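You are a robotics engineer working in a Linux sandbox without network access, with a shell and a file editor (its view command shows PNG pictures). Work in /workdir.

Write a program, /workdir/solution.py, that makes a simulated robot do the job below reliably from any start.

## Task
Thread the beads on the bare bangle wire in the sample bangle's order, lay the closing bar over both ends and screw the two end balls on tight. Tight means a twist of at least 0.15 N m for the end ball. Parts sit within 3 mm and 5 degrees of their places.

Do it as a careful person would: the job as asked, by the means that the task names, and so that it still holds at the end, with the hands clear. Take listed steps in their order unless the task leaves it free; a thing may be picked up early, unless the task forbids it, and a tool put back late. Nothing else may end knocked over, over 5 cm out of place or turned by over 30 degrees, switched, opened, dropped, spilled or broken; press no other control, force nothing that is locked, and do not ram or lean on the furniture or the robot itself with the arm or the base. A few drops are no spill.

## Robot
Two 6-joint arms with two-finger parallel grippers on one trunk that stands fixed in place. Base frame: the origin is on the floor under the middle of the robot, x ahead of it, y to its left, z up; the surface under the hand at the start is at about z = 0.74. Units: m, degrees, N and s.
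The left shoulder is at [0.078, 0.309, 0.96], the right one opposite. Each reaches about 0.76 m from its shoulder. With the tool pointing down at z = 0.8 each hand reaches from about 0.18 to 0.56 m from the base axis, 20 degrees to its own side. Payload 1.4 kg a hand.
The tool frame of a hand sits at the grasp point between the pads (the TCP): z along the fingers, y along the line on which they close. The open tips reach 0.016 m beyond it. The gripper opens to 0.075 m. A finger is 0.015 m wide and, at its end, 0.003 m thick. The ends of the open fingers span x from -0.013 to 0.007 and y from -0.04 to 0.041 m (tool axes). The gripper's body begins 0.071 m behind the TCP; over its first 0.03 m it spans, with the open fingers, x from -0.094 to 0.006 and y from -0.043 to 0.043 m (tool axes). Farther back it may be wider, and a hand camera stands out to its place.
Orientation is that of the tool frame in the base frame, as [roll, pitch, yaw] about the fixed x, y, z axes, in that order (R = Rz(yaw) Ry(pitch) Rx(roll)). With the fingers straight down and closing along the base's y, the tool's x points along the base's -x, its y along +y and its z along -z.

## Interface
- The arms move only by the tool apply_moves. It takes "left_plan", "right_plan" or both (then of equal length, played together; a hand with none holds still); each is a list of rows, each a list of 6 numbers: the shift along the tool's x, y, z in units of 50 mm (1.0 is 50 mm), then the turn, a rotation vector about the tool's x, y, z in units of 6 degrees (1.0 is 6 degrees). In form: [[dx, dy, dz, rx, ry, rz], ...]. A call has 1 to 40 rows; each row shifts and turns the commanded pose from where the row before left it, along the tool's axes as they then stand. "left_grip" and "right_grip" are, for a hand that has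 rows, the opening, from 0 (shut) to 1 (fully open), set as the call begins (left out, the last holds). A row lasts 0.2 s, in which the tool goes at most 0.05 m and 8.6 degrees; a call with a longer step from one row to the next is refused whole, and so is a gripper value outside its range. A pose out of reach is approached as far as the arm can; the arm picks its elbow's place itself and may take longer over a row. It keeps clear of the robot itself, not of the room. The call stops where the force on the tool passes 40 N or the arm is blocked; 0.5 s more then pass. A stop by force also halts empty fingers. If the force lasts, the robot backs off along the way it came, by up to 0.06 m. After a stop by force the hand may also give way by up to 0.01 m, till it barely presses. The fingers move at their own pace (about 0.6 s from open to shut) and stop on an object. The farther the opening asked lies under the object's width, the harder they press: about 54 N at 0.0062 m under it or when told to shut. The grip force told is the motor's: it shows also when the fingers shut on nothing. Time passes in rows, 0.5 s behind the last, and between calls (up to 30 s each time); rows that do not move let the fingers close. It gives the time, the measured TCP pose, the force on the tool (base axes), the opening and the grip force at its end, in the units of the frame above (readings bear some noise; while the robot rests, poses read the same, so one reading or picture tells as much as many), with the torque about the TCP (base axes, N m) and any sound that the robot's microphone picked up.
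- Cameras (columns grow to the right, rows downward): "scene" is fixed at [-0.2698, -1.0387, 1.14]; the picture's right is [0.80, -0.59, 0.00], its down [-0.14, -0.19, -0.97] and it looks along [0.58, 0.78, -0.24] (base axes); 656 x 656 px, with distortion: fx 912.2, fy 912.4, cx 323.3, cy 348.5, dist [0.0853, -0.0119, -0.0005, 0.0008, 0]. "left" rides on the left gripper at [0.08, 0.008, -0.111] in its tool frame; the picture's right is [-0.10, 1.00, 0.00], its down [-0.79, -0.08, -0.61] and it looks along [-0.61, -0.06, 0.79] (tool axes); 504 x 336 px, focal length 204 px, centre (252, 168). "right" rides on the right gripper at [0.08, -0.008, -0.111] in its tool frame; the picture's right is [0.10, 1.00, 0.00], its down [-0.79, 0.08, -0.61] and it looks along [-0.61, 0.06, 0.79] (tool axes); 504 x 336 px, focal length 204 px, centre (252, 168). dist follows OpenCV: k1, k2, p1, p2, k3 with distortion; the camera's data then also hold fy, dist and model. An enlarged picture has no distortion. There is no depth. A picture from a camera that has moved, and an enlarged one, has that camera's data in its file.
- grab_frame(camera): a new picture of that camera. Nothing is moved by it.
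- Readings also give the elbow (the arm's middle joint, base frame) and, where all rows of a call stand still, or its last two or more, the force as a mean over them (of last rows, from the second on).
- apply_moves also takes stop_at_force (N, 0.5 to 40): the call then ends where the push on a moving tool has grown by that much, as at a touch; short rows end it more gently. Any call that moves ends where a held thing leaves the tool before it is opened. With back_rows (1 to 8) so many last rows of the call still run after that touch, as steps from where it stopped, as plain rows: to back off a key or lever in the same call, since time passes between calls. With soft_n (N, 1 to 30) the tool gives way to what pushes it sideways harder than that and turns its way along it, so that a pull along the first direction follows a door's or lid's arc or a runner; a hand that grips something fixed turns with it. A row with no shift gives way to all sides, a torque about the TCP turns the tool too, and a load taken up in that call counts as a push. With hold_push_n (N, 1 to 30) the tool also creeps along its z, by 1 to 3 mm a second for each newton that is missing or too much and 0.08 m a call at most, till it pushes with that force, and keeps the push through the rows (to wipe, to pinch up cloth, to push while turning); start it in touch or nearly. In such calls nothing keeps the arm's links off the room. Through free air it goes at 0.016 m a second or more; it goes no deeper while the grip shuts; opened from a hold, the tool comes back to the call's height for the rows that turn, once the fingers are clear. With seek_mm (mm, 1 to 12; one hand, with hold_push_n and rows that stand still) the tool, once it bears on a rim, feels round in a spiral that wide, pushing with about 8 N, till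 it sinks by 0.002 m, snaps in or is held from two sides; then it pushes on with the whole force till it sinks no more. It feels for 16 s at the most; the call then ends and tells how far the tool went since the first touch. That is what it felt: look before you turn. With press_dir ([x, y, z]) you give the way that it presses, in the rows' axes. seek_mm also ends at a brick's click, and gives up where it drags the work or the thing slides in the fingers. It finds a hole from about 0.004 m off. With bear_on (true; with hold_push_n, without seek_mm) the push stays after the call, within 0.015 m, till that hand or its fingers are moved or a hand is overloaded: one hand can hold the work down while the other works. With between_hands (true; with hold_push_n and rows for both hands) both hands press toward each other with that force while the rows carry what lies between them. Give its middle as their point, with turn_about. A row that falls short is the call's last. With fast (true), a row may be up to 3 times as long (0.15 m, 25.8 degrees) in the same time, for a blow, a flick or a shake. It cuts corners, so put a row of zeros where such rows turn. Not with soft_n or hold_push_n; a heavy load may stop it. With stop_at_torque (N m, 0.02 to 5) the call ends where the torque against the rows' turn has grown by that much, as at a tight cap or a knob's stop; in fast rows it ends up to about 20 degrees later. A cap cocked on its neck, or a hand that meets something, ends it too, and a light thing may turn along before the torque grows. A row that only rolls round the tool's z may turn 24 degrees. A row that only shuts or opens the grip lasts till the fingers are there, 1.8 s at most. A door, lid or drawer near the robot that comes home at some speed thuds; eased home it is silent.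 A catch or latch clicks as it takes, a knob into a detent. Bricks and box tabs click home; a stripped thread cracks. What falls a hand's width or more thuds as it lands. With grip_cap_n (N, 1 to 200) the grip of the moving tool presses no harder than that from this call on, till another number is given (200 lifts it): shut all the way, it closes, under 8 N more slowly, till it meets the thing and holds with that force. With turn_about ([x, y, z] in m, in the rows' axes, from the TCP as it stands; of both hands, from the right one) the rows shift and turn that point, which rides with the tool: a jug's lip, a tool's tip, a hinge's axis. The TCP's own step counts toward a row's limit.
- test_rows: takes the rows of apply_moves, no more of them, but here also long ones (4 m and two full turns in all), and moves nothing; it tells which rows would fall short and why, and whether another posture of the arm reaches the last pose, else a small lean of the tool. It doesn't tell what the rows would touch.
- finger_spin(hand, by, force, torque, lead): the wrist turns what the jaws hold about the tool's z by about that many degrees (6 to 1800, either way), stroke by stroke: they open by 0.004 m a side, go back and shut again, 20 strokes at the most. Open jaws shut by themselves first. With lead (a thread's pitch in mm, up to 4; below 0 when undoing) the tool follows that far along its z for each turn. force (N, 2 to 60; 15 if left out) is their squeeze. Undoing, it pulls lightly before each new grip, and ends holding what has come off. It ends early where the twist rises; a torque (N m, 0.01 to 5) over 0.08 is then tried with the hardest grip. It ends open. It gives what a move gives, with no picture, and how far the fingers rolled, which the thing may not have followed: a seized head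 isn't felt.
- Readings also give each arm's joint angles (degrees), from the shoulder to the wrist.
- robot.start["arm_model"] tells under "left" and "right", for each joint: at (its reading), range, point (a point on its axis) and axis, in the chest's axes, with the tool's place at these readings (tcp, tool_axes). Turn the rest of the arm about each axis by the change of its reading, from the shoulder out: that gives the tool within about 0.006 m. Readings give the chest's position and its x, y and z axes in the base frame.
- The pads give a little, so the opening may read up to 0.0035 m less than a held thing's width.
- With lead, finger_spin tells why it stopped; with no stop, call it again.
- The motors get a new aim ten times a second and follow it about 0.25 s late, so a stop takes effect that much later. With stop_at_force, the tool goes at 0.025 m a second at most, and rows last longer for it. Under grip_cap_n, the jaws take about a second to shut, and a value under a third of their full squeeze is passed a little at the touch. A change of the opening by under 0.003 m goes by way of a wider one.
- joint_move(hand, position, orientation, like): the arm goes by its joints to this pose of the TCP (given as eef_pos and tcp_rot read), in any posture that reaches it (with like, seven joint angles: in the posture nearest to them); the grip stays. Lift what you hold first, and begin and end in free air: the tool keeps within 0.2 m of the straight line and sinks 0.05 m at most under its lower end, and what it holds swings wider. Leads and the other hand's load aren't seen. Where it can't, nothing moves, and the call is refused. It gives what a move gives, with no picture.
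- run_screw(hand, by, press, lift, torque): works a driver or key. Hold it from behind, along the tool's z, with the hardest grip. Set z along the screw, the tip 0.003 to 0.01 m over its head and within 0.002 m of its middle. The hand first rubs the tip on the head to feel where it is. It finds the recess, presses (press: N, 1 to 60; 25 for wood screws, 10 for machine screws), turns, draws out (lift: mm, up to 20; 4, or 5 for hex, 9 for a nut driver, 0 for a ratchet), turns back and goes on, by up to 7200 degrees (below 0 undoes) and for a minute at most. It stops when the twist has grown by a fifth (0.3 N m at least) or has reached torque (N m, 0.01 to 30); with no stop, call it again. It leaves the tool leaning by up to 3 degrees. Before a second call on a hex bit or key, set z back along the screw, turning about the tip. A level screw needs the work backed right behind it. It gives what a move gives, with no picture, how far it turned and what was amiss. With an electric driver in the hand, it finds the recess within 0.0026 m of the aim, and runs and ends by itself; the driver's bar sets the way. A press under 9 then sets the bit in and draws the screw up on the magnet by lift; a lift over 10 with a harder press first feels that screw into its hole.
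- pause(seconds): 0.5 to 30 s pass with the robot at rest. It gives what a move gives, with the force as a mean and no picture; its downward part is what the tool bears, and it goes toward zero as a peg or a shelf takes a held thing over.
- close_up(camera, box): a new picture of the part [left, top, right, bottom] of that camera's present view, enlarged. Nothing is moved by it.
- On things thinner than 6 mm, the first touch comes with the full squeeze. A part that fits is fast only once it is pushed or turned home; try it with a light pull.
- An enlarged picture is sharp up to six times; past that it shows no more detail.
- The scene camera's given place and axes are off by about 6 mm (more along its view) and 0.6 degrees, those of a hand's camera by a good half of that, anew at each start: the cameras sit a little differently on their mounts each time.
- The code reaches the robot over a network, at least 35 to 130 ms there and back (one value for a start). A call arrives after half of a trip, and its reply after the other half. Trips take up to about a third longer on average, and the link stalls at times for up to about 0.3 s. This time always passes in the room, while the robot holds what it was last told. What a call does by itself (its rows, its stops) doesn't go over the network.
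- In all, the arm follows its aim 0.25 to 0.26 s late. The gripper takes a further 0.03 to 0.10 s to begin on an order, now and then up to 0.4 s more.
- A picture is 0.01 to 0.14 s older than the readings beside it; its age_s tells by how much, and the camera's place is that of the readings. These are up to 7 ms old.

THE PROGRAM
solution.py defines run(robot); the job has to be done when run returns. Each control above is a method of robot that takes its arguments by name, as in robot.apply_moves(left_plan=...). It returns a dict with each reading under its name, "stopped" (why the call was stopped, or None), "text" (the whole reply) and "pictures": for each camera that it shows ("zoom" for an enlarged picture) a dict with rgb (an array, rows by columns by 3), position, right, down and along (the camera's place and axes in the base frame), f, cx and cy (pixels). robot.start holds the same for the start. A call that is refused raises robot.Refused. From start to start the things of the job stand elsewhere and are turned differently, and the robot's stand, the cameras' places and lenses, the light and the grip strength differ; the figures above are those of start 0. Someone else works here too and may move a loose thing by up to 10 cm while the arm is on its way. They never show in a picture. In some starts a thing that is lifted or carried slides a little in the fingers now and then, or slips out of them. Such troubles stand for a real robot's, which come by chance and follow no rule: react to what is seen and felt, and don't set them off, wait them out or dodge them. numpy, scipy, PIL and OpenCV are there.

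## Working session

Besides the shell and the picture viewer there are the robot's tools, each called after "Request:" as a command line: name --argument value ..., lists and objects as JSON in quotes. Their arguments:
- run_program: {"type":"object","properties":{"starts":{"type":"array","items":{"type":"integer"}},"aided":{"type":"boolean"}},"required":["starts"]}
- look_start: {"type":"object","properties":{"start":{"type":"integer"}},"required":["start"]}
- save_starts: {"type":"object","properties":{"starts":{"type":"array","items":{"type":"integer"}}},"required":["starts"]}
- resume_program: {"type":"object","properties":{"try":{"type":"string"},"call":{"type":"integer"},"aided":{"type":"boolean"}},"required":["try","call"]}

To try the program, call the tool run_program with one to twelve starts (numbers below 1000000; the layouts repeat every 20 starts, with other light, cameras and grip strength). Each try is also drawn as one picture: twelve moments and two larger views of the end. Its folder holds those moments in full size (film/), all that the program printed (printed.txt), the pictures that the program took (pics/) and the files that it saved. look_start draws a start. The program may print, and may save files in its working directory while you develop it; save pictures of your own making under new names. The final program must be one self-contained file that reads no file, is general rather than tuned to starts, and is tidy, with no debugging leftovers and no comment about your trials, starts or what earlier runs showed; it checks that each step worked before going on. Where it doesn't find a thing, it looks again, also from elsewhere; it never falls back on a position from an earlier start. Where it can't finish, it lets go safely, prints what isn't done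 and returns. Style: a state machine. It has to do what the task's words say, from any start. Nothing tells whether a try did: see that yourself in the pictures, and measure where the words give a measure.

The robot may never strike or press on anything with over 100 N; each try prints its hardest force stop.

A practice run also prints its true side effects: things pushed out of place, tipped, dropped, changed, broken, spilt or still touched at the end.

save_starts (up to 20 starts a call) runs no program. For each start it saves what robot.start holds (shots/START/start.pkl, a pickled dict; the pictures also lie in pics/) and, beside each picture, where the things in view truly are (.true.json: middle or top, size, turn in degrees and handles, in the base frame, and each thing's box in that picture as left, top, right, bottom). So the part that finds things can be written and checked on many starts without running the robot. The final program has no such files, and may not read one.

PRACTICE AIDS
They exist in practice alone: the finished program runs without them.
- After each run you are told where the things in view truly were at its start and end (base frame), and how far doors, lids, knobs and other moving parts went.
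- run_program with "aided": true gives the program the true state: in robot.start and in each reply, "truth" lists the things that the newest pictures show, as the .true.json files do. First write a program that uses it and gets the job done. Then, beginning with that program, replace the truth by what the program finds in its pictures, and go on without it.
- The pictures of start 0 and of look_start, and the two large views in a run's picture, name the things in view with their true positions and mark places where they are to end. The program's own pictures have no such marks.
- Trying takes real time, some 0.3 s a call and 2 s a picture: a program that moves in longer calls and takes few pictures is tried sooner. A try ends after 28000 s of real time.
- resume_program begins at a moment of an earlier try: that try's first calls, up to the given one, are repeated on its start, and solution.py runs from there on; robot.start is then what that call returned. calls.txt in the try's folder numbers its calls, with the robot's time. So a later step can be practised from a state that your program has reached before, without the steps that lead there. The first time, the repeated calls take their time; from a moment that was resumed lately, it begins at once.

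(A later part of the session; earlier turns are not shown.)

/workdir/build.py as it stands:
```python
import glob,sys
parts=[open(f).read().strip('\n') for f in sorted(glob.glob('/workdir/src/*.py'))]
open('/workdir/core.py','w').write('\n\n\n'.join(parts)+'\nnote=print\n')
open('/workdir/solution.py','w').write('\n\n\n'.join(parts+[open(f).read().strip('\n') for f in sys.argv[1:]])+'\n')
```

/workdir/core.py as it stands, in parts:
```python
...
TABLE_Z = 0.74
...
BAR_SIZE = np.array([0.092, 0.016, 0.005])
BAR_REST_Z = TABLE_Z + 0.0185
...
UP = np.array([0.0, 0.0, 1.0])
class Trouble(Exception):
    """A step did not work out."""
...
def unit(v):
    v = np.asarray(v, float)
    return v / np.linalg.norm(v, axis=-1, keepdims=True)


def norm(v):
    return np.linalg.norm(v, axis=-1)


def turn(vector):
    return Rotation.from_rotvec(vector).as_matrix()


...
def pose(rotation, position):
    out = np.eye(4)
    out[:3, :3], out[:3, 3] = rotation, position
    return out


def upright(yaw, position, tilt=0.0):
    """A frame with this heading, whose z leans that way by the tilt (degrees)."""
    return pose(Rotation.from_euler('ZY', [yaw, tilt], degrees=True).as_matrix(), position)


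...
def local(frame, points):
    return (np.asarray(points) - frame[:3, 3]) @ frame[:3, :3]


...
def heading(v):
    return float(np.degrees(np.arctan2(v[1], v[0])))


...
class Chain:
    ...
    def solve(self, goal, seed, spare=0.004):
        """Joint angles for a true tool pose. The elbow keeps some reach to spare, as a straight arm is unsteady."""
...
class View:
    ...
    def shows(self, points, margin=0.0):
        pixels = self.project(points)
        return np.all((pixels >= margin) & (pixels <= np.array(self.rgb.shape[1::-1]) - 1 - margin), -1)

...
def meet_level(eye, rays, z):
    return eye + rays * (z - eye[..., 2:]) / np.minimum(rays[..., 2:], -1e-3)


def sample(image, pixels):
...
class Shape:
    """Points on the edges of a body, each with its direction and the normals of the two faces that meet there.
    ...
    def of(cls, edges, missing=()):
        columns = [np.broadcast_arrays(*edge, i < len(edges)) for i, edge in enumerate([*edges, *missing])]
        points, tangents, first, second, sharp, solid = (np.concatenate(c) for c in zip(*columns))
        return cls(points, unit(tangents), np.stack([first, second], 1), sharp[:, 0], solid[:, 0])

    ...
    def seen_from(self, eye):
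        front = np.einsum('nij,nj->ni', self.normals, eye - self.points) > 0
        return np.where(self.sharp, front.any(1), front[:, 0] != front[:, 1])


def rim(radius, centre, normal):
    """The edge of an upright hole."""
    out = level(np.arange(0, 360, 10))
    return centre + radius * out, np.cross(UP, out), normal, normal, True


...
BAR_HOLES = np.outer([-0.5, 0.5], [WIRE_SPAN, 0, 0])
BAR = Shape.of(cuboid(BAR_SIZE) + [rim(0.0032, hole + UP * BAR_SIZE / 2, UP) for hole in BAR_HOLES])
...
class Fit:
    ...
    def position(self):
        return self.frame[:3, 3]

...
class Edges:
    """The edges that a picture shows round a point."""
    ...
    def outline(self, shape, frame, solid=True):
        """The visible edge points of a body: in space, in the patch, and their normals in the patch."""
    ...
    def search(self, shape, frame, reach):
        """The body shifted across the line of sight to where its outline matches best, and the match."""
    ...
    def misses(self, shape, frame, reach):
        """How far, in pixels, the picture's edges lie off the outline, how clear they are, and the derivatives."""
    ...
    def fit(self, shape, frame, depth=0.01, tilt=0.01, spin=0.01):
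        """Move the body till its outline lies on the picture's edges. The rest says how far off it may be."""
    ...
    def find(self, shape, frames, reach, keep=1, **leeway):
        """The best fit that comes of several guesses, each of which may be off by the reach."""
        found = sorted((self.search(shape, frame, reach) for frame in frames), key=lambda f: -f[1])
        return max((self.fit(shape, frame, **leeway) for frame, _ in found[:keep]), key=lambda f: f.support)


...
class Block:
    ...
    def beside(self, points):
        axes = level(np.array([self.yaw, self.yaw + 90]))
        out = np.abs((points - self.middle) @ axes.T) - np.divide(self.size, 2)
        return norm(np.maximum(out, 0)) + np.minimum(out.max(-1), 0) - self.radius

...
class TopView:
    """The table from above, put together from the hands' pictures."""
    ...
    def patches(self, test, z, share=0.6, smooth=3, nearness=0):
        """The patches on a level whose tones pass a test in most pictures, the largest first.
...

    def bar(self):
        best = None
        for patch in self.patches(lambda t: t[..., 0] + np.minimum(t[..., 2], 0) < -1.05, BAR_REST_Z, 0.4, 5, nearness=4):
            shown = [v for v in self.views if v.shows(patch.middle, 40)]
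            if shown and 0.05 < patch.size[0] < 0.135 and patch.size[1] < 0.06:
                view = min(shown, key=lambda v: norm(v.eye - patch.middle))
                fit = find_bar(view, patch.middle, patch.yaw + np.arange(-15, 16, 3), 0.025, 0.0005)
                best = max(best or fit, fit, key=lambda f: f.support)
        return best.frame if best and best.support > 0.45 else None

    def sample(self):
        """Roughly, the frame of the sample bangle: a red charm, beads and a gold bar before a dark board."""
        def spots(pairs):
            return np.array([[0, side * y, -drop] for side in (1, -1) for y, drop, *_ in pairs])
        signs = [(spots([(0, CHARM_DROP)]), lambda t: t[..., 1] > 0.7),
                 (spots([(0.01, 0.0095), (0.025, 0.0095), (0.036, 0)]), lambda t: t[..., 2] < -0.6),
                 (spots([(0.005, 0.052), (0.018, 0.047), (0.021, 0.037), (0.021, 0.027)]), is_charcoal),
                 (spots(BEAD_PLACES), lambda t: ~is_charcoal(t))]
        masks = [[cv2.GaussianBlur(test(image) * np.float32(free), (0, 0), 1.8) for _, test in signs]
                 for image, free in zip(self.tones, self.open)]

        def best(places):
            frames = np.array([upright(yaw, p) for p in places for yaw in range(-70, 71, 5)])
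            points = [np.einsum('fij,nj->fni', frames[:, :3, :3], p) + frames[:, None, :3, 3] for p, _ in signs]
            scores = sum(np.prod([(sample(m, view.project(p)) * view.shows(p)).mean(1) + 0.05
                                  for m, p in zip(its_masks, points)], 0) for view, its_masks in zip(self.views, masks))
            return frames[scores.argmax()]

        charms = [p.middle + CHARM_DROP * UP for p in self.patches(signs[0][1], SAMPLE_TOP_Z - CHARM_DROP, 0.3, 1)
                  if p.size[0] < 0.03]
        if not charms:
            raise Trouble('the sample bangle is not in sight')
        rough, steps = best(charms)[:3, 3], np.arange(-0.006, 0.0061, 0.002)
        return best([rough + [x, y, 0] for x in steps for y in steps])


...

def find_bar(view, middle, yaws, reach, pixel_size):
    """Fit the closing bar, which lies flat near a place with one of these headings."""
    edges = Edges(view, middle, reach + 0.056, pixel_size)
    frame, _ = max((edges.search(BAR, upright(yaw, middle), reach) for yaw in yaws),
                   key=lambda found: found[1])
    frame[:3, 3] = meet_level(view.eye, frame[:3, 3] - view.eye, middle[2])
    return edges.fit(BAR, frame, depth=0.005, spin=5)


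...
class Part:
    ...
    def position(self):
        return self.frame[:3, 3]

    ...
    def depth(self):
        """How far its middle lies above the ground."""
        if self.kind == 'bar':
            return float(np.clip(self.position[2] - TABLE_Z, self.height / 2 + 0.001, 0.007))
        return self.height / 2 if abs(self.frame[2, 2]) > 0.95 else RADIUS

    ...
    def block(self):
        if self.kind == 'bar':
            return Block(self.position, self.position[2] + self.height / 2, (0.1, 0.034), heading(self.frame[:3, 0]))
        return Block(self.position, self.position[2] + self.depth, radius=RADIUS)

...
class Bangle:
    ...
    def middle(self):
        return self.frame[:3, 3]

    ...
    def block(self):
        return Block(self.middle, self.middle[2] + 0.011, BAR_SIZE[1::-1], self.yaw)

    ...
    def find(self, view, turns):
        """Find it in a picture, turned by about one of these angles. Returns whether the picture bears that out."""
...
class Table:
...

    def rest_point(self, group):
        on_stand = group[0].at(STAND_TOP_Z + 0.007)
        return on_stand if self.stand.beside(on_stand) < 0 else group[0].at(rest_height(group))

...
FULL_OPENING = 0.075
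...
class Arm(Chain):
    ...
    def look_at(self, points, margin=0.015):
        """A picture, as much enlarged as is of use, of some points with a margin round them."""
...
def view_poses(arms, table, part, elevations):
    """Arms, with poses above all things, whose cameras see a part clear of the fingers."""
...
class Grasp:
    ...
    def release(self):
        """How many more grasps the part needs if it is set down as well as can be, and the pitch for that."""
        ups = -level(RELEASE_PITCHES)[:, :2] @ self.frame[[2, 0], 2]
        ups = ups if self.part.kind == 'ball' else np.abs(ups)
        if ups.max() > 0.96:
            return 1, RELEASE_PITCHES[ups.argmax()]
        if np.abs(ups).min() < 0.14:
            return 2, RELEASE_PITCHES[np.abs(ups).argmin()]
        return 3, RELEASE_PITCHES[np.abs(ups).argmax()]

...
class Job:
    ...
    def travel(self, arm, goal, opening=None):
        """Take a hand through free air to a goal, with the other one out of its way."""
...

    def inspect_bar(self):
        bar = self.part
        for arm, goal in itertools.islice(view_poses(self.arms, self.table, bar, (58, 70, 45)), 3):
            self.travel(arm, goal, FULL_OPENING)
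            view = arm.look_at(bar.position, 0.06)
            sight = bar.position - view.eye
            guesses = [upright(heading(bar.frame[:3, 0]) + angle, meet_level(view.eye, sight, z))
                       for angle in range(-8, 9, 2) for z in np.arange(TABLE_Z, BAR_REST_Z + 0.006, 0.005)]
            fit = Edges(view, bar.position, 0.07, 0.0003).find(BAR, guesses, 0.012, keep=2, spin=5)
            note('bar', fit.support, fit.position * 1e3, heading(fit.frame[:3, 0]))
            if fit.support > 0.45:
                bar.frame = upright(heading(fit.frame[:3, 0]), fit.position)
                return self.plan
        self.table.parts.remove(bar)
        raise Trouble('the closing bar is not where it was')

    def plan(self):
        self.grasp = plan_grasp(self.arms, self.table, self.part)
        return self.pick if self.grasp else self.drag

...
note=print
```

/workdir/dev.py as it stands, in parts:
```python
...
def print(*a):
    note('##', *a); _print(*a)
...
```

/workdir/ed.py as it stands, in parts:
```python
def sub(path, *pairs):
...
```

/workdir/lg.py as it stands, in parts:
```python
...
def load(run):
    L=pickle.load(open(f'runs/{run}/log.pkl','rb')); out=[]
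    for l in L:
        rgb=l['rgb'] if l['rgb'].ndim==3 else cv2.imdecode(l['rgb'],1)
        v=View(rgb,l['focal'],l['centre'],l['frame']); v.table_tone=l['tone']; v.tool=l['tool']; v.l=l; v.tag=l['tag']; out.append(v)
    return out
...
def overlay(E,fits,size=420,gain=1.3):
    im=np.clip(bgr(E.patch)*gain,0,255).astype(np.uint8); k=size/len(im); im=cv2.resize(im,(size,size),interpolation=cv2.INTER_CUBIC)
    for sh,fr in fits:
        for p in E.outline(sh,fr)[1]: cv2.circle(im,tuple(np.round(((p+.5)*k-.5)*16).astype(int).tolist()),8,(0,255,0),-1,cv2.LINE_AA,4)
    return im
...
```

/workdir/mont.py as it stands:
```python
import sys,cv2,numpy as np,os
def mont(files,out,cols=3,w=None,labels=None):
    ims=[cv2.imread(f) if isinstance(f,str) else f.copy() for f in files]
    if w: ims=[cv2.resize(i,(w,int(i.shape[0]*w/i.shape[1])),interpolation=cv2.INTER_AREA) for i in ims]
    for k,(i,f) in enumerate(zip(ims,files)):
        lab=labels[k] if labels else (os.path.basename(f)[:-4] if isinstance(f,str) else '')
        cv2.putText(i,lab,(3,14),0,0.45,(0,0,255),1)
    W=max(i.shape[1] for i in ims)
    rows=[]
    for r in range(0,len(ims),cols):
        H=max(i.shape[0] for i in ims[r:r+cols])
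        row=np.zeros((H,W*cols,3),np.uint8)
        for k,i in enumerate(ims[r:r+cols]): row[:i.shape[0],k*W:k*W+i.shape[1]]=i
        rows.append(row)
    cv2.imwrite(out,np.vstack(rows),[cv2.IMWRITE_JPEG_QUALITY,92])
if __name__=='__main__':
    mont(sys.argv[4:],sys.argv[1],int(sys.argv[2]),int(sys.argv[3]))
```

```bash
cd /workdir && cat lg.py show.py ed.py; for s in 410 412 419; do echo == $s; grep -nE "DROP closing" -A24 runs/031_start$s/trace.txt | cut -c1-150 | head -34; done
```

```text
import pickle,sys,time,glob
from core import *
from mont import mont
np.set_printoptions(precision=2,suppress=True,linewidth=200,floatmode='fixed',sign=' ')
def load(run):
    L=pickle.load(open(f'runs/{run}/log.pkl','rb')); out=[]
    for l in L:
        rgb=l['rgb'] if l['rgb'].ndim==3 else cv2.imdecode(l['rgb'],1)
        v=View(rgb,l['focal'],l['centre'],l['frame']); v.table_tone=l['tone']; v.tool=l['tool']; v.l=l; v.tag=l['tag']; out.append(v)
    return out
def bgr(v): return np.ascontiguousarray(v.rgb[:,:,::-1])
def overlay(E,fits,size=420,gain=1.3):
    im=np.clip(bgr(E.patch)*gain,0,255).astype(np.uint8); k=size/len(im); im=cv2.resize(im,(size,size),interpolation=cv2.INTER_CUBIC)
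    for sh,fr in fits:
        for p in E.outline(sh,fr)[1]: cv2.circle(im,tuple(np.round(((p+.5)*k-.5)*16).astype(int).tolist()),8,(0,255,0),-1,cv2.LINE_AA,4)
    return im
import json
def truth(s): return json.load(open(f'shots/{s%20}/pics/000_scene.true.json'))['things']
def handviews(run):
    s=int(run.split('start')[1]); st=pickle.load(open(f'shots/{s%20}/start.pkl','rb')); ch={k:Chain(st,k) for k in('left','right')}; out=[]
    for v in load(run):
        h=HandView(dict(rgb=v.rgb,f=v.focal,cx=v.centre[0]+.5,cy=v.centre[1]+.5),ch[v.l['side']],v.l['joints']); h.l=v.l; h.tag=v.tag; h.chain.table_tone=v.l['tone']; out.append(h)
    return out
def snapshot(run,k):
    import core
    d=pickle.loads(pickle.load(open(f'runs/{run}/snaps.pkl','rb'))[k][2]); s=int(run.split('start')[1].split('_')[0])%20
    class R: start=pickle.load(open(f'shots/{s}/start.pkl','rb')); Refused=KeyError
    job=Job(R); seen={}
    for a,v in zip(job.arms,d['arms']): vars(a).update(v)
    def un(x):
        if isinstance(x,list): return [un(v) for v in x]
        if isinstance(x,tuple) and len(x) and isinstance(x[0],str) and x[0].startswith('@'):
            if x[0]=='@arm': return [a for a in job.arms if a.side==x[1]][0]
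            if x[0]=='@ref': return seen[x[1]]
            o=seen[x[2]]=object.__new__(getattr(core,x[1]))
            for k,v in x[3].items(): vars(o)[k]=un(v)
            return o
        return x
    for k,v in d['job'].items(): setattr(job,k,un(v))
    return job
import core
from lg import *
def draw(v,gain=1.0):
    im=np.clip(bgr(v)*gain,0,255).astype(np.uint8); best={}
    best=v.l.get('dots',{})
    for name,(sup,P) in best.items():
        for p in P[::2 if name=="JOINED" else 1]: cv2.circle(im,tuple(np.round(np.clip(p,-999,999)*16).astype(int).tolist()),9,(0,255,0),-1,cv2.LINE_AA,4)
    if v.tool is not None: im=np.ascontiguousarray(im[::-1,::-1])
    return im,' '.join(f'{b[0]:.2f}' for b in best.values())
def show(items,cols=5,out='tmp/a.jpg',width=1750):
    d=[draw(v) for _,v in items]
    mont([x[0] if x[0].shape[0]<400 else x[0][110:547] for x in d],out,cols,min(504,width//cols),[f"{i} {v.tag} {x[1]}" for (i,v),x in zip(items,d)])
if __name__=='__main__':
    a=sys.argv[1:]; cols=int(a.pop()) if len(a)%2 else 5; items=[]
    for run,idx in zip(a[::2],a[1::2]):
        L=load(run); items+=[(i,L[i]) for i in eval(idx) if i<len(L)]
    show(items,cols)
def sub(path, *pairs):
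    s=open('/workdir/'+path).read()
    for a,b in zip(pairs[::2],pairs[1::2]):
        if isinstance(a,tuple):
            i=s.index(a[0]); j=s.index(a[1],i+1) if a[1] else len(s); s=s[:i]+b+s[j:]
        else:
            assert s.count(a)==1,(path,a,s.count(a)); s=s.replace(a,b)
    open('/workdir/'+path,'w').write(s)
== 410
458:[241] DROP closing bar [ 513.49  178.13  919.48]
459-[241] ## line_up: the held thing left the tool
460-[241] >> recover call 670 snap 163 t=973 real=904 12
461-[241] >> find_wire call 672 snap 164 t=975 real=905 12
462-[242] wire 0.602 [ 493.48   98.37  867.07] 0.383
463-[242] check closing bar 0.1 [ 1.64  1.20  1.59] None
464-[242] >> choose call 674 snap 165 t=978 real=912 12
465-[242] >> inspect_bar call 674 snap 166 t=978 real=912 12
466-[243] bar 0.186 [ 518.51  185.83  760.38] -62.336
467-[244] bar 0.186 [ 523.75  168.93  743.82] -54.452
468-[245] bar 0.227 [ 523.21  184.07  747.24] -65.926
469-[245] ## inspect_bar: the closing bar is not where it was
470-[245] >> recover call 680 snap 167 t=987 real=917 12
471-[245] >> choose call 682 snap 168 t=992 real=919 12
472-[245] ## choose: no closing bar is in sight
473-[245] >> recover call 682 snap 169 t=992 real=919 12
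474-[245] >> survey call 684 snap 170 t=994 real=920 12
475-[273] ## survey: the stand is not in sight
476-[273] >> recover call 731 snap 171 t=1033 real=954 12
477-[273] >> survey call 733 snap 172 t=1044 real=957 12
478-[301] >> find_wire call 780 snap 173 t=1078 real=989 12
479-[302] wire 0.603 [ 493.18   98.50  867.18] 0.487
480-[302] check closing bar 0.09 [ 1.87 -1.19  1.91] None
481-[302] >> choose call 782 snap 174 t=1089 real=996 12
482-[302] ## choose: no closing bar is in sight
== 412
442:[151] DROP closing bar [ 557.65  414.61  787.74]
443-[151] ## line_up: the held thing left the tool
444-[151] >> recover call 482 snap 152 t=727 real=685 12
445-[151] >> find_wire call 484 snap 153 t=730 real=686 12
446-[152] wire 0.646 [ 496.60    1.67  866.20] 0.057
447-[152] check closing bar 0.158 [-1.86  2.40 -2.03] None
448-[152] >> choose call 486 snap 154 t=735 real=690 12
449-[152] >> inspect_bar call 486 snap 155 t=735 real=690 12
450-[153] bar 0.286 [ 557.26  402.14  758.18] 93.268
451-[154] bar 0.171 [ 571.75  403.84  752.39] 78.787
452-[155] bar 0.386 [ 557.29  405.42  757.71] 92.961
453-[155] ## inspect_bar: the closing bar is not where it was
454-[155] >> recover call 492 snap 156 t=746 real=697 12
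455-[155] >> choose call 494 snap 157 t=750 real=699 12
456-[155] ## choose: no closing bar is in sight
457-[155] >> recover call 494 snap 158 t=750 real=699 12
458-[155] >> survey call 496 snap 159 t=752 real=700 12
459-[183] >> find_wire call 543 snap 160 t=794 real=739 12
460-[184] wire 0.635 [495.29  -0.00 866.23] 0.011
461-[184] check closing bar 0.177 [-1.66  1.73 -1.86] None
462-[184] >> choose call 545 snap 161 t=807 real=747 12
463-[184] ## choose: no closing bar is in sight
464-[184] >> recover call 545 snap 162 t=807 real=747 12
465-[184] >> survey call 547 snap 163 t=814 real=750 12
466-[212] >> find_wire call 594 snap 164 t=857 real=786 12
== 419
404:[144] DROP closing bar [ 545.48   65.13  859.32]
405-[144] ## line_up: the held thing left the tool
406-[144] >> recover call 463 snap 136 t=687 real=628 12
407-[144] >> find_wire call 465 snap 137 t=689 real=629 12
408-[145] wire 0.703 [494.93 -50.50 865.93] -0.349
409-[145] check closing bar 0.18 [-2.71 -1.97 -1.99] None
410-[145] >> choose call 467 snap 138 t=693 real=633 12
411-[145] >> inspect_bar call 467 snap 139 t=693 real=633 12
412-[146] bar 0.844 [ 562.67   66.00  746.60] -79.62
413-[146] >> plan call 469 snap 140 t=696 real=635 12
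414-[146] >> drag call 469 snap 141 t=696 real=636 12
415-[146] drag left [-24.96 120.00 -90.00]
416-[147]   fit 0.592 [-1.17 -0.86 -1.27] [  0.67  60.24  12.43] [-0.49  3.05 -0.08]
417-[148]   on [ 0.16  0.48 -1.00]
418-[149]   off [-4.03  1.45 -5.71]
419-[149] >> choose call 479 snap 142 t=712 real=646 12
420-[149] >> inspect_bar call 479 snap 143 t=712 real=646 12
421-[150] bar 0.239 [ 543.16   85.32  741.03] -79.915
422-[151] bar 0.127 [ 539.45   77.60  748.45] -75.997
423-[152] bar 0.145 [ 523.91   91.65  749.56] -82.327
424-[152] ## inspect_bar: the closing bar is not where it was
425-[152] >> recover call 486 snap 144 t=722 real=654 12
426-[152] >> choose call 488 snap 145 t=727 real=655 12
427-[152] ## choose: no closing bar is in sight
428-[152] >> recover call 488 snap 146 t=727 real=655 12
```

```bash
cd /workdir && python3 show.py 031_start410 "[243,244,245]" 031_start412 "[153,154,155]" 031_start419 "[146,150,151]" 3
```

```text
(no output)
```

View /workdir/tmp/a.jpg

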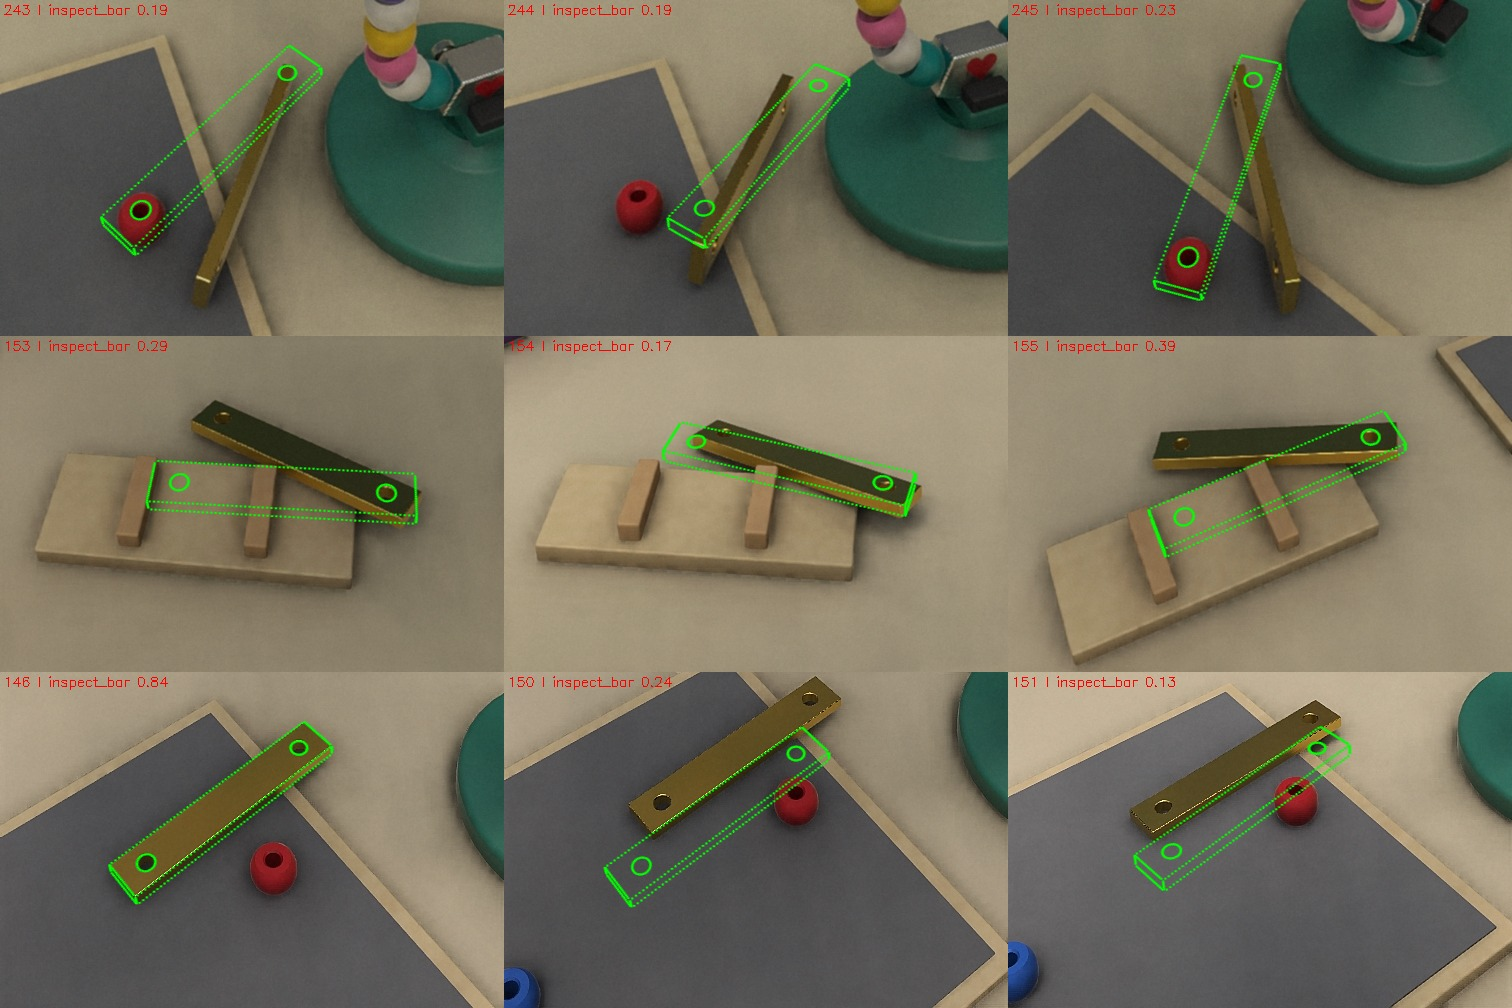

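```bash
cd /workdir && ls runs/031_start403 && cat runs/031_start403/printed.txt | tail -5; ls runs | awk -F_ '{print $1}' | uniq -c | tr '\n' ' '; echo; for r in 027 028 029 030; do for d in runs/${r}_*; do n=$(grep -c "##" $d/trace.txt); echo "$d: $(grep '##' $d/trace.txt | cut -c1-90 | tr '\n' ';' | cut -c1-420)"; done; done
```

```text
calls.txt
film
film.png
log.pkl
moves.pkl
pics
printed.txt
snaps.pkl
solution.py
trace.txt
inspect_bar: the closing bar is not where it was
choose: no closing bar is in sight
inspect: the end ball is not where it was
line_up: the held thing left the tool
Done: the beads match the sample, the bar is on and both end balls are tight
      1 002       1 003       1 004       2 005      10 006       1 007       4 008       2 009       2 010       1 011       2 012       2 013      10 014       1 015       1 016       1 017       4 018       4 019       1 020       1 021       5 022       1 023       4 024       1 025       4 026       4 027       8 028      12 029      12 030      10 031 
runs/027_start110: [145] ## line_up: the end ball is not in the fingers as it was;[148] ## line_up: the end ball is not in the fingers as it was;[152] ## start_ball: the end ball has not caught the thread;
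runs/027_start112: 
runs/027_start113: [68] ## line_up: the wire is not where it was;[72] ## line_up: the wire is not where it was;[76] ## line_up: the wire is not where it was;
runs/027_start118: [31] ## pick: the teal bead is not where it was;[33] ## inspect: the teal bead is not where it was;[56] ## line_up: the wire is not where it was;[59] ## line_up: the wire is not where it was;
runs/028_start201: [170] ## Done: the beads match the sample, the bar is on and both end balls are tight;
runs/028_start202: [169] ## pick: the fingers missed the end ball;[185] ## Done: the beads match the sample, the bar is on and both end balls are tight;
runs/028_start203: [169] ## Done: the beads match the sample, the bar is on and both end balls are tight;
runs/028_start205: [81] ## pick: the fingers missed the yellow bead;[81] ## inspect: stopped in row 14 (right hand): the arm was blocked; the commanded pose i;[83] ## inspect: the yellow bead is not where it was;[84] ## pick: stopped in row 14 (right hand): the arm was blocked; the commanded pose is n;[86] ## inspect: the yellow bead is not where it was;[94] ## choose: no yellow bead is in sight;[125] ## pick: the yellow bead is not wh
runs/028_start206: [67] ## inspect: the pink bead is not where it was;[160] ## thread: the closing bar does not go on the wire;[195] ## Done: the beads match the sample, the bar is on and both end balls are tight;
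runs/028_start207: [107] ## inspect: the white bead is not where it was;[150] ## pick: the fingers missed the end ball;[155] ## pick: the fingers missed the end ball;[192] ## Done: the beads match the sample, the bar is on and both end balls are tight;
runs/028_start211: [85] ## choose: no yellow bead is in sight;[166] ## thread: the closing bar does not go on the wire;[196] ## pick: the fingers missed the end ball;[212] ## Done: the beads match the sample, the bar is on and both end balls are tight;
runs/028_start214: [132] ## thread: the closing bar does not go on the wire;[133] ## lift: the closing bar is not in the fingers as it was;[188] ## Done: the beads match the sample, the bar is on and both end balls are tight;
runs/029_start200: [164] ## Done: the beads match the sample, the bar is on and both end balls are tight;
runs/029_start204: [60] ## pick: the white bead is not where it was;[62] ## inspect: the white bead is not where it was;[190] ## Done: the beads match the sample, the bar is on and both end balls are tight;
runs/029_start208: [67] ## inspect: the pink bead is not where it was;[127] ## pick: the purple bead is not where it was;[129] ## inspect: the purple bead is not where it was;[184] ## Done: the beads match the sample, the bar is on and both end balls are tight;
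runs/029_start209: [132] ## thread: the closing bar does not go on the wire;[135] ## thread: the closing bar does not go on the wire;[170] ## Done: the beads match the sample, the bar is on and both end balls are tight;
runs/029_start215: [164] ## Done: the beads match the sample, the bar is on and both end balls are tight;
runs/029_start216: [62] ## pick: the fingers missed the white bead;[64] ## inspect: the white bead is not where it was;[131] ## inspect: the purple bead is not where it was;[145] ## inspect: the purple bead is not where it was;[151] ## inspect: the purple bead is not where it was;[165] ## inspect: the purple bead is not where it was;[171] ## inspect: the purple bead is not where it was;[177] ## inspect: the purple bead is not where it 
runs/029_start217: [55] ## pick: the white bead is not where it was;[57] ## inspect: the white bead is not where it was;[124] ## inspect: the purple bead is not where it was;[184] ## Done: the beads match the sample, the bar is on and both end balls are tight;
runs/029_start219: [79] ## pick: the yellow bead is not where it was;[81] ## inspect: the yellow bead is not where it was;[173] ## Done: the beads match the sample, the bar is on and both end balls are tight;
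runs/029_start302: [52] ## thread: the white bead does not go on the wire;[183] ## Done: the beads match the sample, the bar is on and both end balls are tight;
runs/029_start305: [46] ## inspect: the white bead is not where it was;[165] ## Done: the beads match the sample, the bar is on and both end balls are tight;
runs/029_start307: [51] ## inspect: the white bead is not where it was;[109] ## inspect: the white bead is not where it was;[111] ## inspect: the white bead is not where it was;[160] ## pick: the left hand does not get to its place;[203] ## Done: the beads match the sample, the bar is on and both end balls are tight;
runs/029_start314: [39] ## pick: the teal bead is not where it was;[41] ## inspect: the teal bead is not where it was;[41] ## choose: no teal bead is in sight;[80] ## inspect: the white bead is not where it was;[82] ## inspect: the white bead is not where it was;[84] ## inspect: the white bead is not where it was;[84] ## inspect: stopped in row 23 (left hand): the arm was blocked (arm near the robot's ;[84] ## inspect: stopped in row 5
runs/030_start209: [201] ## Done: the beads match the sample, the bar is on and both end balls are tight;
runs/030_start216: [47] ## inspect: the white bead is not where it was;[49] ## inspect: the white bead is not where it was;[61] ## pick: the fingers missed the white bead;[63] ## inspect: the white bead is not where it was;[116] ## choose: no white bead is in sight;[242] ## Done: the beads match the sample, the bar is on and both end balls are tight;
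runs/030_start307: [51] ## inspect: the white bead is not where it was;[97] ## pick: the yellow bead is not where it was;[99] ## inspect: the yellow bead is not where it was;[109] ## pick: the white bead is not where it was;[241] ## Done: the beads match the sample, the bar is on and both end balls are tight;
runs/030_start314: [207] ## Done: the beads match the sample, the bar is on and both end balls are tight;
runs/030_start401: [47] ## pick: the white bead is not where it was;[57] ## pick: the white bead is not where it was;[59] ## inspect: the white bead is not where it was;[149] ## start_ball: the end ball has not caught the thread;[213] ## Done: the beads match the sample, the bar is on and both end balls are tight;
runs/030_start402: [103] ## pick: the white bead is not where it was;[105] ## inspect: the white bead is not where it was;[156] ## run_down: the right hand does not get to its place;[221] ## Done: the beads match the sample, the bar is on and both end balls are tight;
runs/030_start405: [71] ## pick: the pink bead is not where it was;[73] ## inspect: the pink bead is not where it was;[206] ## Done: the beads match the sample, the bar is on and both end balls are tight;
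runs/030_start406: [67] ## inspect: the pink bead is not where it was;[184] ## run_down: the right hand does not get to its place;[230] ## Done: the beads match the sample, the bar is on and both end balls are tight;
runs/030_start408: [205] ## Done: the beads match the sample, the bar is on and both end balls are tight;
runs/030_start411: [207] ## Done: the beads match the sample, the bar is on and both end balls are tight;
runs/030_start413: [196] ## Done: the beads match the sample, the bar is on and both end balls are tight;
runs/030_start415: [196] ## Done: the beads match the sample, the bar is on and both end balls are tight;
```

```bash
cd /workdir && grep -h "\] bar " runs/029_*/trace.txt runs/030_*/trace.txt runs/031_*/trace.txt | awk '$3>0.45{print $3, $(NF-1)}' | tr -d ']' | sort -k2 -n | tr '\n' ';'; echo; for s in 404 416 418; do echo == $s; grep -nE "DROP closing" -A16 runs/031_start$s/trace.txt | cut -c1-150 | tail -9; done
```

```text
0.729 728.17;0.761 728.21;0.759 735.61;0.749 735.73;0.791 735.77;0.823 735.81;0.791 735.92;0.537 736.69;0.599 736.91;0.499 737.36;0.522 737.41;0.513 737.50;0.555 737.93;0.531 737.96;0.534 737.96;0.705 738.02;0.466 738.26;0.534 738.63;0.611 739.21;0.54 739.33;0.587 739.89;0.463 739.97;0.929 740.24;0.531 741.12;0.932 741.64;0.878 741.68;0.768 742.05;0.974 742.10;0.871 742.18;0.756 742.53;0.971 742.92;0.965 743.05;0.794 743.11;0.953 743.20;0.971 743.20;0.971 743.75;0.95 743.88;0.968 743.96;0.965 744.22;0.968 744.50;0.95 744.80;0.879 745.07;0.684 745.79;0.705 745.95;0.844 746.60;0.864 746.60;0.861 746.83;0.864 747.12;0.829 747.29;0.723 750.79;0.736 751.69;0.701 751.90;0.711 751.98;0.702 752.65;0.746 752.95;0.732 753.13;0.829 753.30;0.698 753.53;0.619 753.61;0.67 753.74;0.733 754.08;0.761 754.13;0.684 754.24;0.72 754.32;0.832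 754.49;0.593 754.50;0.631 754.66;0.723 754.74;0.56 754.93;0.658 754.94;0.681 755.44;0.622 755.61;0.658 755.92;0.714 756.01;0.735 756.15;0.72 756.38;0.723 757.30;0.737 757.39;0.73 757.44;0.696 758.13;0.776 760.55;0.516 766.38;
== 404
421-[148] bar 0.965 [ 526.65  297.78  744.22] -6.721
422-[148] >> plan call 473 snap 145 t=717 real=676 12
423-[148] >> drag call 473 snap 146 t=717 real=677 12
424-[148] drag left [ -0.28 120.00  90.00]
425-[149]   fit 0.755 [-2.57  0.70  1.54] [  0.84 -58.90   9.45] [ 2.50  0.02  0.58]
426-[150]   on [ 1.85 -0.46  1.18]
427-[151]   off [ 2.15 -0.44  1.80]
428-[151] >> choose call 487 snap 147 t=736 real=689 12
429-[151] >> inspect_bar call 487 snap 148 t=736 real=689 12
== 416
425-[151] bar 0.761 [ 549.23  376.47  728.21] 59.174
426-[151] >> plan call 470 snap 146 t=696 real=666 12
427-[151] >> drag call 470 snap 147 t=696 real=667 12
428-[151] ## drag: the closing bar is out of reach
429-[151] >> recover call 470 snap 148 t=696 real=667 12
430-[151] >> choose call 472 snap 149 t=701 real=669 12
431-[151] >> inspect_bar call 472 snap 150 t=701 real=669 12
432-[152] bar 0.729 [ 550.08  377.83  728.17] 59.456
433-[152] >> plan call 474 snap 151 t=703 real=670 12
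== 418
427-[148] bar 0.95 [ 544.87  149.87  743.88] -8.734
428-[148] >> plan call 469 snap 145 t=683 real=649 12
429-[148] >> drag call 469 snap 146 t=683 real=650 12
430-[148] drag left [-17.22 120.00  90.00]
431-[149]   fit 0.649 [-1.19 -0.58  0.66] [ -0.95 -54.93   9.80] [ 1.41 -2.11  1.57]
432-[150]   on [ 1.92 -0.87  3.75]
433-[151]   off [ 3.35 -2.52  4.52]
434-[151] >> choose call 479 snap 147 t=698 real=661 12
435-[151] >> inspect_bar call 479 snap 148 t=698 real=661 12
```

```bash
cd /workdir && python3 build.py && cat > an61.py <<'E'
from lg import *
import core
HOLES=Shape.of([rim(0.0032, hole + UP * BAR_SIZE / 2, UP) for hole in BAR_HOLES])
for run in sorted(glob.glob('runs/030_*'))[:12]+['runs/031_start404','runs/031_start418']:
    run=run[5:]; L=load(run); out=[]
    for i,v in enumerate(L):
        f=[x for x in v.l['fits'] if x[0]=='BAR' and x[2]>0.6]
        if not f or 'see_lying' not in v.tag and 'inspect' not in v.tag: continue
        fr=max(f,key=lambda x:x[2])[1]
        E=Edges(v,fr[:3,3],0.06,0.0002)
        # linear fit with size params: dL,dW,dH,dr
        sh=BAR; seen=sh.seen_from(local(fr,v.eye))
        fr=E.fit(BAR,fr,depth=0.02,tilt=0.01 if 'inspect' in v.tag else 3,spin=3).frame
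        miss,clear,slope=E.misses(BAR,fr,4); pts=E.outline(BAR,fr)[0]; p=local(fr,pts); pull=slope[:,:3]@fr[:3,:3]
        hole=(np.abs(p[:,1])<0.004)&(np.abs(np.abs(p[:,0])-0.036)<0.004)
        dL=np.sign(p[:,0])*(np.abs(p[:,0])>0.0459)*pull[:,0]/2; dW=np.sign(p[:,1])*(np.abs(p[:,1])>0.0079)*pull[:,1]/2; dH=np.sign(p[:,2])*pull[:,2]/2
        rad=unit((p-np.c_[np.sign(p[:,0])*0.036,0*p[:,0],p[:,2]])+1e-9); dr=hole*np.sum(rad*pull,1)
        A=np.c_[slope,dL,dW,dH,dr]; x=np.zeros(10); prior=np.diag([1e2]*3+[np.radians(1)**-2]*3+[1e5]*4)
        for k in range(8):
            w=clear/(1+((miss-A@x)/1.0)**2); x=np.linalg.solve((A.T*w)@A+prior,(A.T*w)@miss)
        out.append((v.tag,norm(fr[:3,3]-v.eye),fr[2,3]*1e3,(fr[2,3]+x[2])*1e3,x[6:]*1e3))
    for o in out[:3:2]: print(run,o[0],'%.3f %.1f %.1f'%o[1:4],o[4])
E
python3 an61.py
```

```text
030_start209 l inspect_bar 0.342 754.1 755.3 [-0.49 -0.98  0.85  0.07]
030_start307 l inspect_bar 0.336 757.3 757.8 [-0.44 -0.87  0.68  0.03]
030_start314 l inspect_bar 0.367 758.4 758.3 [-0.61 -0.81  0.41  0.34]
030_start401 l inspect_bar 0.345 755.7 756.8 [-0.44 -1.08  0.89  0.08]
030_start402 l inspect_bar 0.345 752.9 754.6 [-0.50 -1.07  0.85  0.09]
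030_start405 l inspect_bar 0.338 753.5 754.8 [-0.40 -1.03  0.91  0.03]
030_start406 l inspect_bar 0.350 754.1 754.9 [-0.32 -1.04  0.90  0.07]
030_start408 l inspect_bar 0.347 754.2 754.6 [-0.26 -0.77  0.56  0.05]
030_start411 l inspect_bar 0.341 756.0 757.3 [-0.30 -0.98  0.71  0.11]
030_start413 l inspect_bar 0.341 751.9 753.1 [-0.41 -0.97  0.72  0.12]
030_start415 l inspect_bar 0.352 753.0 752.1 [-0.19 -0.65  0.60  0.04]
031_start404 l inspect_bar 0.337 754.6 754.5 [-0.27 -0.93  0.87  0.05]
031_start404 l see_lying 0.144 755.4 757.1 [-0.55 -0.53 -0.45 -0.06]
031_start418 l inspect_bar 0.341 754.9 756.2 [-0.46 -0.91  0.67  0.06]
031_start418 l see_lying 0.149 754.8 758.0 [-1.53 -0.97 -0.36 -0.02]
```

```bash
cd /workdir && cp -r src old/src_031 && cat > /tmp/e.py <<'E'
from ed import sub
sub('src/45_layout.py',
 ("    def bar(self):","    def sample(self):"),
'''    def bar(self):
        """The frame of the closing bar, which shows dark or golden from above; or None."""
        fits = []
        for patch in self.patches(is_brass, BAR_REST_Z - 0.005, 0.4, 5, nearness=4):
            shown = [v for v in self.views if v.shows(patch.middle, 40)]
            if 0.05 < patch.size[0] < 0.135 and patch.size[1] < 0.06:
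                fits += [find_bar(view, patch.middle, patch.yaw, 0.0005)
                         for view in sorted(shown, key=lambda v: norm(v.eye - patch.middle))[:2]]
        note('bars', [round(f.support, 2) for f in fits])
        best = max(fits, key=lambda f: f.support, default=None)
        return best.frame if best and best.support > 0.45 else None

''',
 ("def find_bar(",None),
'''def is_brass(tone):
    return tone[..., 0] + np.minimum(tone[..., 2], 0) < -1.05


def find_bar(view, middle, yaw, pixel_size):
    """Fit the closing bar, which lies about at a place and with a heading: flat, or leaning on something."""
    coarse = Edges(view, middle, 0.082, 0.0005)
    frame, _ = max((coarse.search(BAR, upright(yaw + angle, middle), 0.025) for angle in range(-15, 16, 3)),
                   key=lambda found: found[1])
    edges = Edges(view, frame[:3, 3], 0.07, pixel_size)
    guesses = [upright(heading(frame[:3, 0]) + angle, meet_level(view.eye, frame[:3, 3] - view.eye, z))
               for angle in range(-4, 5, 2) for z in np.arange(TABLE_Z, BAR_REST_Z + 0.006, 0.005)]
    rolls = [pose(turn([angle, 0, 0]), np.zeros(3)) for angle in (-0.4, 0, 0.4)]
    flat = edges.find(BAR, guesses, 0.012, keep=2, spin=5)
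    leaning = edges.find(BAR, [guess @ roll for guess in guesses for roll in rolls], 0.012, keep=4, tilt=10, spin=5)
    return leaning if leaning.support > max(flat.support + 0.15, 0.55) else flat
''')
sub('src/80_job.py',
 ("    def inspect_bar(self):","    def plan(self):"),
'''    def inspect_bar(self):
        """Look closely at the closing bar: is it still there, and how does it lie?"""
        bar = self.part
        for arm, goal in itertools.islice(view_poses(self.arms, self.table, bar, (58, 70, 45)), 3):
            self.travel(arm, goal, FULL_OPENING)
            view = arm.look_at(bar.position, 0.065)
            fit = find_bar(view, bar.position, heading(bar.frame[:3, 0]), 0.0003)
            note('bar', fit.support, fit.position * 1e3, heading(fit.frame[:3, 0]), fit.axis)
            if fit.support > 0.45:
                height = max(fit.position[2], self.table.ground(fit.position) + bar.height / 2)
                bar.frame = pose(fit.frame[:3, :3], meet_level(view.eye, fit.position - view.eye, height))
                return self.plan
        self.table.parts.remove(bar)
        raise Trouble('the closing bar is not where it was')

''')
sub('src/47_parts.py',
'''        """How far its middle lies above the ground."""
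        if self.kind == 'bar':
            return float(np.clip(self.position[2] - TABLE_Z, self.height / 2 + 0.001, 0.007))
''',
'''        """How far the fingers can reach below its middle. On its rest the bar has air under it."""
        if self.kind == 'bar':
            return 0.007 if self.position[2] > BAR_REST_Z - 0.008 else self.height / 2 + 0.001
''')
sub('src/48_table.py',
'''    def rest_point(self, group):''',
'''    def ground(self, point):
        return max(block.top for block in [self.SURFACE, self.stand, *self.boards] if block.beside(point) < 0)

    def rest_point(self, group):''')
sub('src/65_plan.py',"        if ups.max() > 0.96:","        if ups.max() > 0.96 or self.part.kind == 'bar':")
E
PYTHONPATH=. python3 /tmp/e.py && python3 build.py && cat > an62.py <<'E'
from lg import *
import core,re
def surveys(run):
    L=load(run); idx=[i for i,v in enumerate(L) if 'survey_views' in v.tag]
    return [[L[i] for i in idx[k:k+28]] for k in range(0,len(idx)-27,28)],L
for run in sys.argv[1:]:
    S,L=surveys(run)
    for k,vs in enumerate(S):
        t=time.time(); f=TopView(vs,0.075).bar()
        print(run,k,None if f is None else (f[:3,3]*1e3,round(heading(f[:3,0])),f[:3,2]),'%.1fs'%(time.time()-t))
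E
python3 an62.py 031_start410 031_start412 031_start419 031_start403 031_start416
```

```text
bars []
031_start410 0 None 1.2s
bars [0.71, 0.62, 0.22, 0.15, 0.74, 0.55]
031_start410 1 (array([ 540.35,  480.67,  758.80]), 52, array([-0.00, -0.00,  1.00])) 3.4s
bars [0.47, 0.32, 0.65, 0.59, 0.29, 0.22, 0.14, 0.34, 0.19, 0.62]
031_start410 2 (array([ 537.62,  479.23,  760.42]), 51, array([-0.00, -0.00,  1.00])) 4.8s
bars [0.27, 0.76, 0.51, 0.01, 0.19]
031_start410 3 (array([ 540.48,  481.17,  757.04]), 52, array([-0.00, -0.00,  1.00])) 2.5s
bars [0.71, 0.62, 0.28, 0.31]
031_start410 4 (array([ 811.28,  749.55,  742.32]), 4, array([-0.00,  0.57,  0.82])) 2.3s
bars [0.27, 0.35, 0.26, 0.2, 0.17, 0.33]
031_start410 5 None 2.7s
bars [0.15, 0.05]
031_start410 6 None 1.9s
bars [0.36, 0.18, 0.16, 0.2]
031_start410 7 None 2.5s
bars [0.71, 0.13, 0.25, 0.17, 0.29, 0.27]
031_start410 8 (array([ 815.15,  755.38,  737.62]), 3, array([-0.00,  0.57,  0.82])) 2.6s
bars [0.27, 0.17, 0.15, 0.32]
031_start410 9 None 2.4s
bars [0.22, 0.19, 0.0, 0.55, 0.38]
031_start410 10 (array([ 509.28,  173.50,  735.87]), -40, array([-0.24,  0.03,  0.97])) 2.4s
bars []
031_start412 0 None 1.3s
bars [0.16, 0.19, 0.2, 0.19, 0.8, 0.74]
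031_start412 1 (array([ 578.71,  401.70,  745.44]), 65, array([ 0.31, -0.02,  0.95])) 2.6s
bars [0.82, 0.8, 0.32, 0.35, 0.07, 0.46, 0.33]
031_start412 2 (array([ 579.25,  398.42,  744.10]), 66, array([ 0.32, -0.05,  0.95])) 2.9s
bars [0.17, 0.7, 0.46, 0.16, 0.2]
031_start412 3 (array([ 580.23,  399.65,  742.30]), 66, array([ 0.29, -0.07,  0.95])) 2.5s
bars [0.81, 0.71, 0.2, 0.22]
031_start412 4 (array([ 580.25,  398.75,  739.92]), 67, array([ 0.31, -0.07,  0.95])) 2.1s
bars [0.19, 0.17, 0.17, 0.18, 0.72, 0.74]
031_start412 5 (array([ 580.03,  400.83,  743.10]), 65, array([ 0.31, -0.03,  0.95])) 2.7s
bars [0.86, 0.82]
031_start412 6 (array([ 579.10,  398.21,  744.08]), 66, array([ 0.32, -0.05,  0.95])) 1.6s
bars [0.66, 0.46]
031_start412 7 (array([ 579.26,  401.75,  742.52]), 67, array([ 0.29, -0.06,  0.95])) 1.7s
bars []
031_start419 0 None 1.1s
bars [0.72, 0.74]
031_start419 1 (array([ 559.88,   65.88,  743.90]), -80, array([-0.00,  0.00,  1.00])) 1.6s
bars [0.75, 0.82, 0.29, 0.24, 0.19]
031_start419 2 (array([ 556.34,   68.54,  742.94]), -80, array([ 0.00,  0.00,  1.00])) 2.4s
bars [0.73, 0.86, 0.06]
031_start419 3 (array([ 547.11,   74.75,  746.36]), -81, array([-0.00,  0.00,  1.00])) 1.8s
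bars [0.74, 0.57, 0.2, 0.37]
031_start419 4 (array([ 544.02,   71.53,  743.23]), -82, array([ 0.00,  0.00,  1.00])) 2.2s
bars []
031_start403 0 None 1.1s
bars [0.77, 0.5]
031_start403 1 (array([ 488.85,  441.66,  750.84]), -83, array([ 0.14, -0.06,  0.99])) 1.7s
bars [0.77, 0.65]
031_start403 2 (array([ 496.83,  177.40,  742.12]), -50, array([-0.00,  0.00,  1.00])) 1.9s
bars [0.65, 0.57, 0.25, 0.29, 0.19, 0.24]
031_start403 3 (array([ 491.63,  180.88,  744.03]), -51, array([-0.00, -0.00,  1.00])) 2.9s
bars []
031_start416 0 None 1.4s
bars [0.86, 0.6]
031_start416 1 (array([ 512.22,  373.30,  731.70]), 85, array([-0.28,  0.05,  0.96])) 2.2s
```

```bash
cd /workdir && cat > an63.py <<'E'
from lg import *
import core
def surveys(run):
    L=load(run); idx=[i for i,v in enumerate(L) if 'survey_views' in v.tag]
    return [[L[i] for i in idx[k:k+28]] for k in range(0,len(idx)-27,28)],L
F=[]; _fb=core.find_bar
def fb(*a):
    f=_fb(*a); F.append(f); return f
core.find_bar=fb
for run,ks in (('031_start410',(1,4,10)),('031_start412',(1,)),('031_start416',(1,))):
    S,L=surveys(run)
    for k in ks: TopView(S[k],0.075).bar()
fb(L[151],np.array([.549,.376,.745]),59,0.0003)
F=[f for f in F if f.support>0.45]
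ims=[overlay(Edges(f.view,f.position,0.07,0.0003),[(BAR,f.frame)],340) for f in F]
mont(ims,'tmp/a.jpg',5,340,['%.2f %s'%(f.support,np.round(f.position*1e3)) for f in F])
E
python3 an63.py
```

```text
bars [0.71, 0.62, 0.22, 0.15, 0.74, 0.55]
bars [0.71, 0.62, 0.28, 0.31]
bars [0.22, 0.19, 0.0, 0.55, 0.38]
bars [0.16, 0.19, 0.2, 0.19, 0.8, 0.74]
bars [0.86, 0.6]
```

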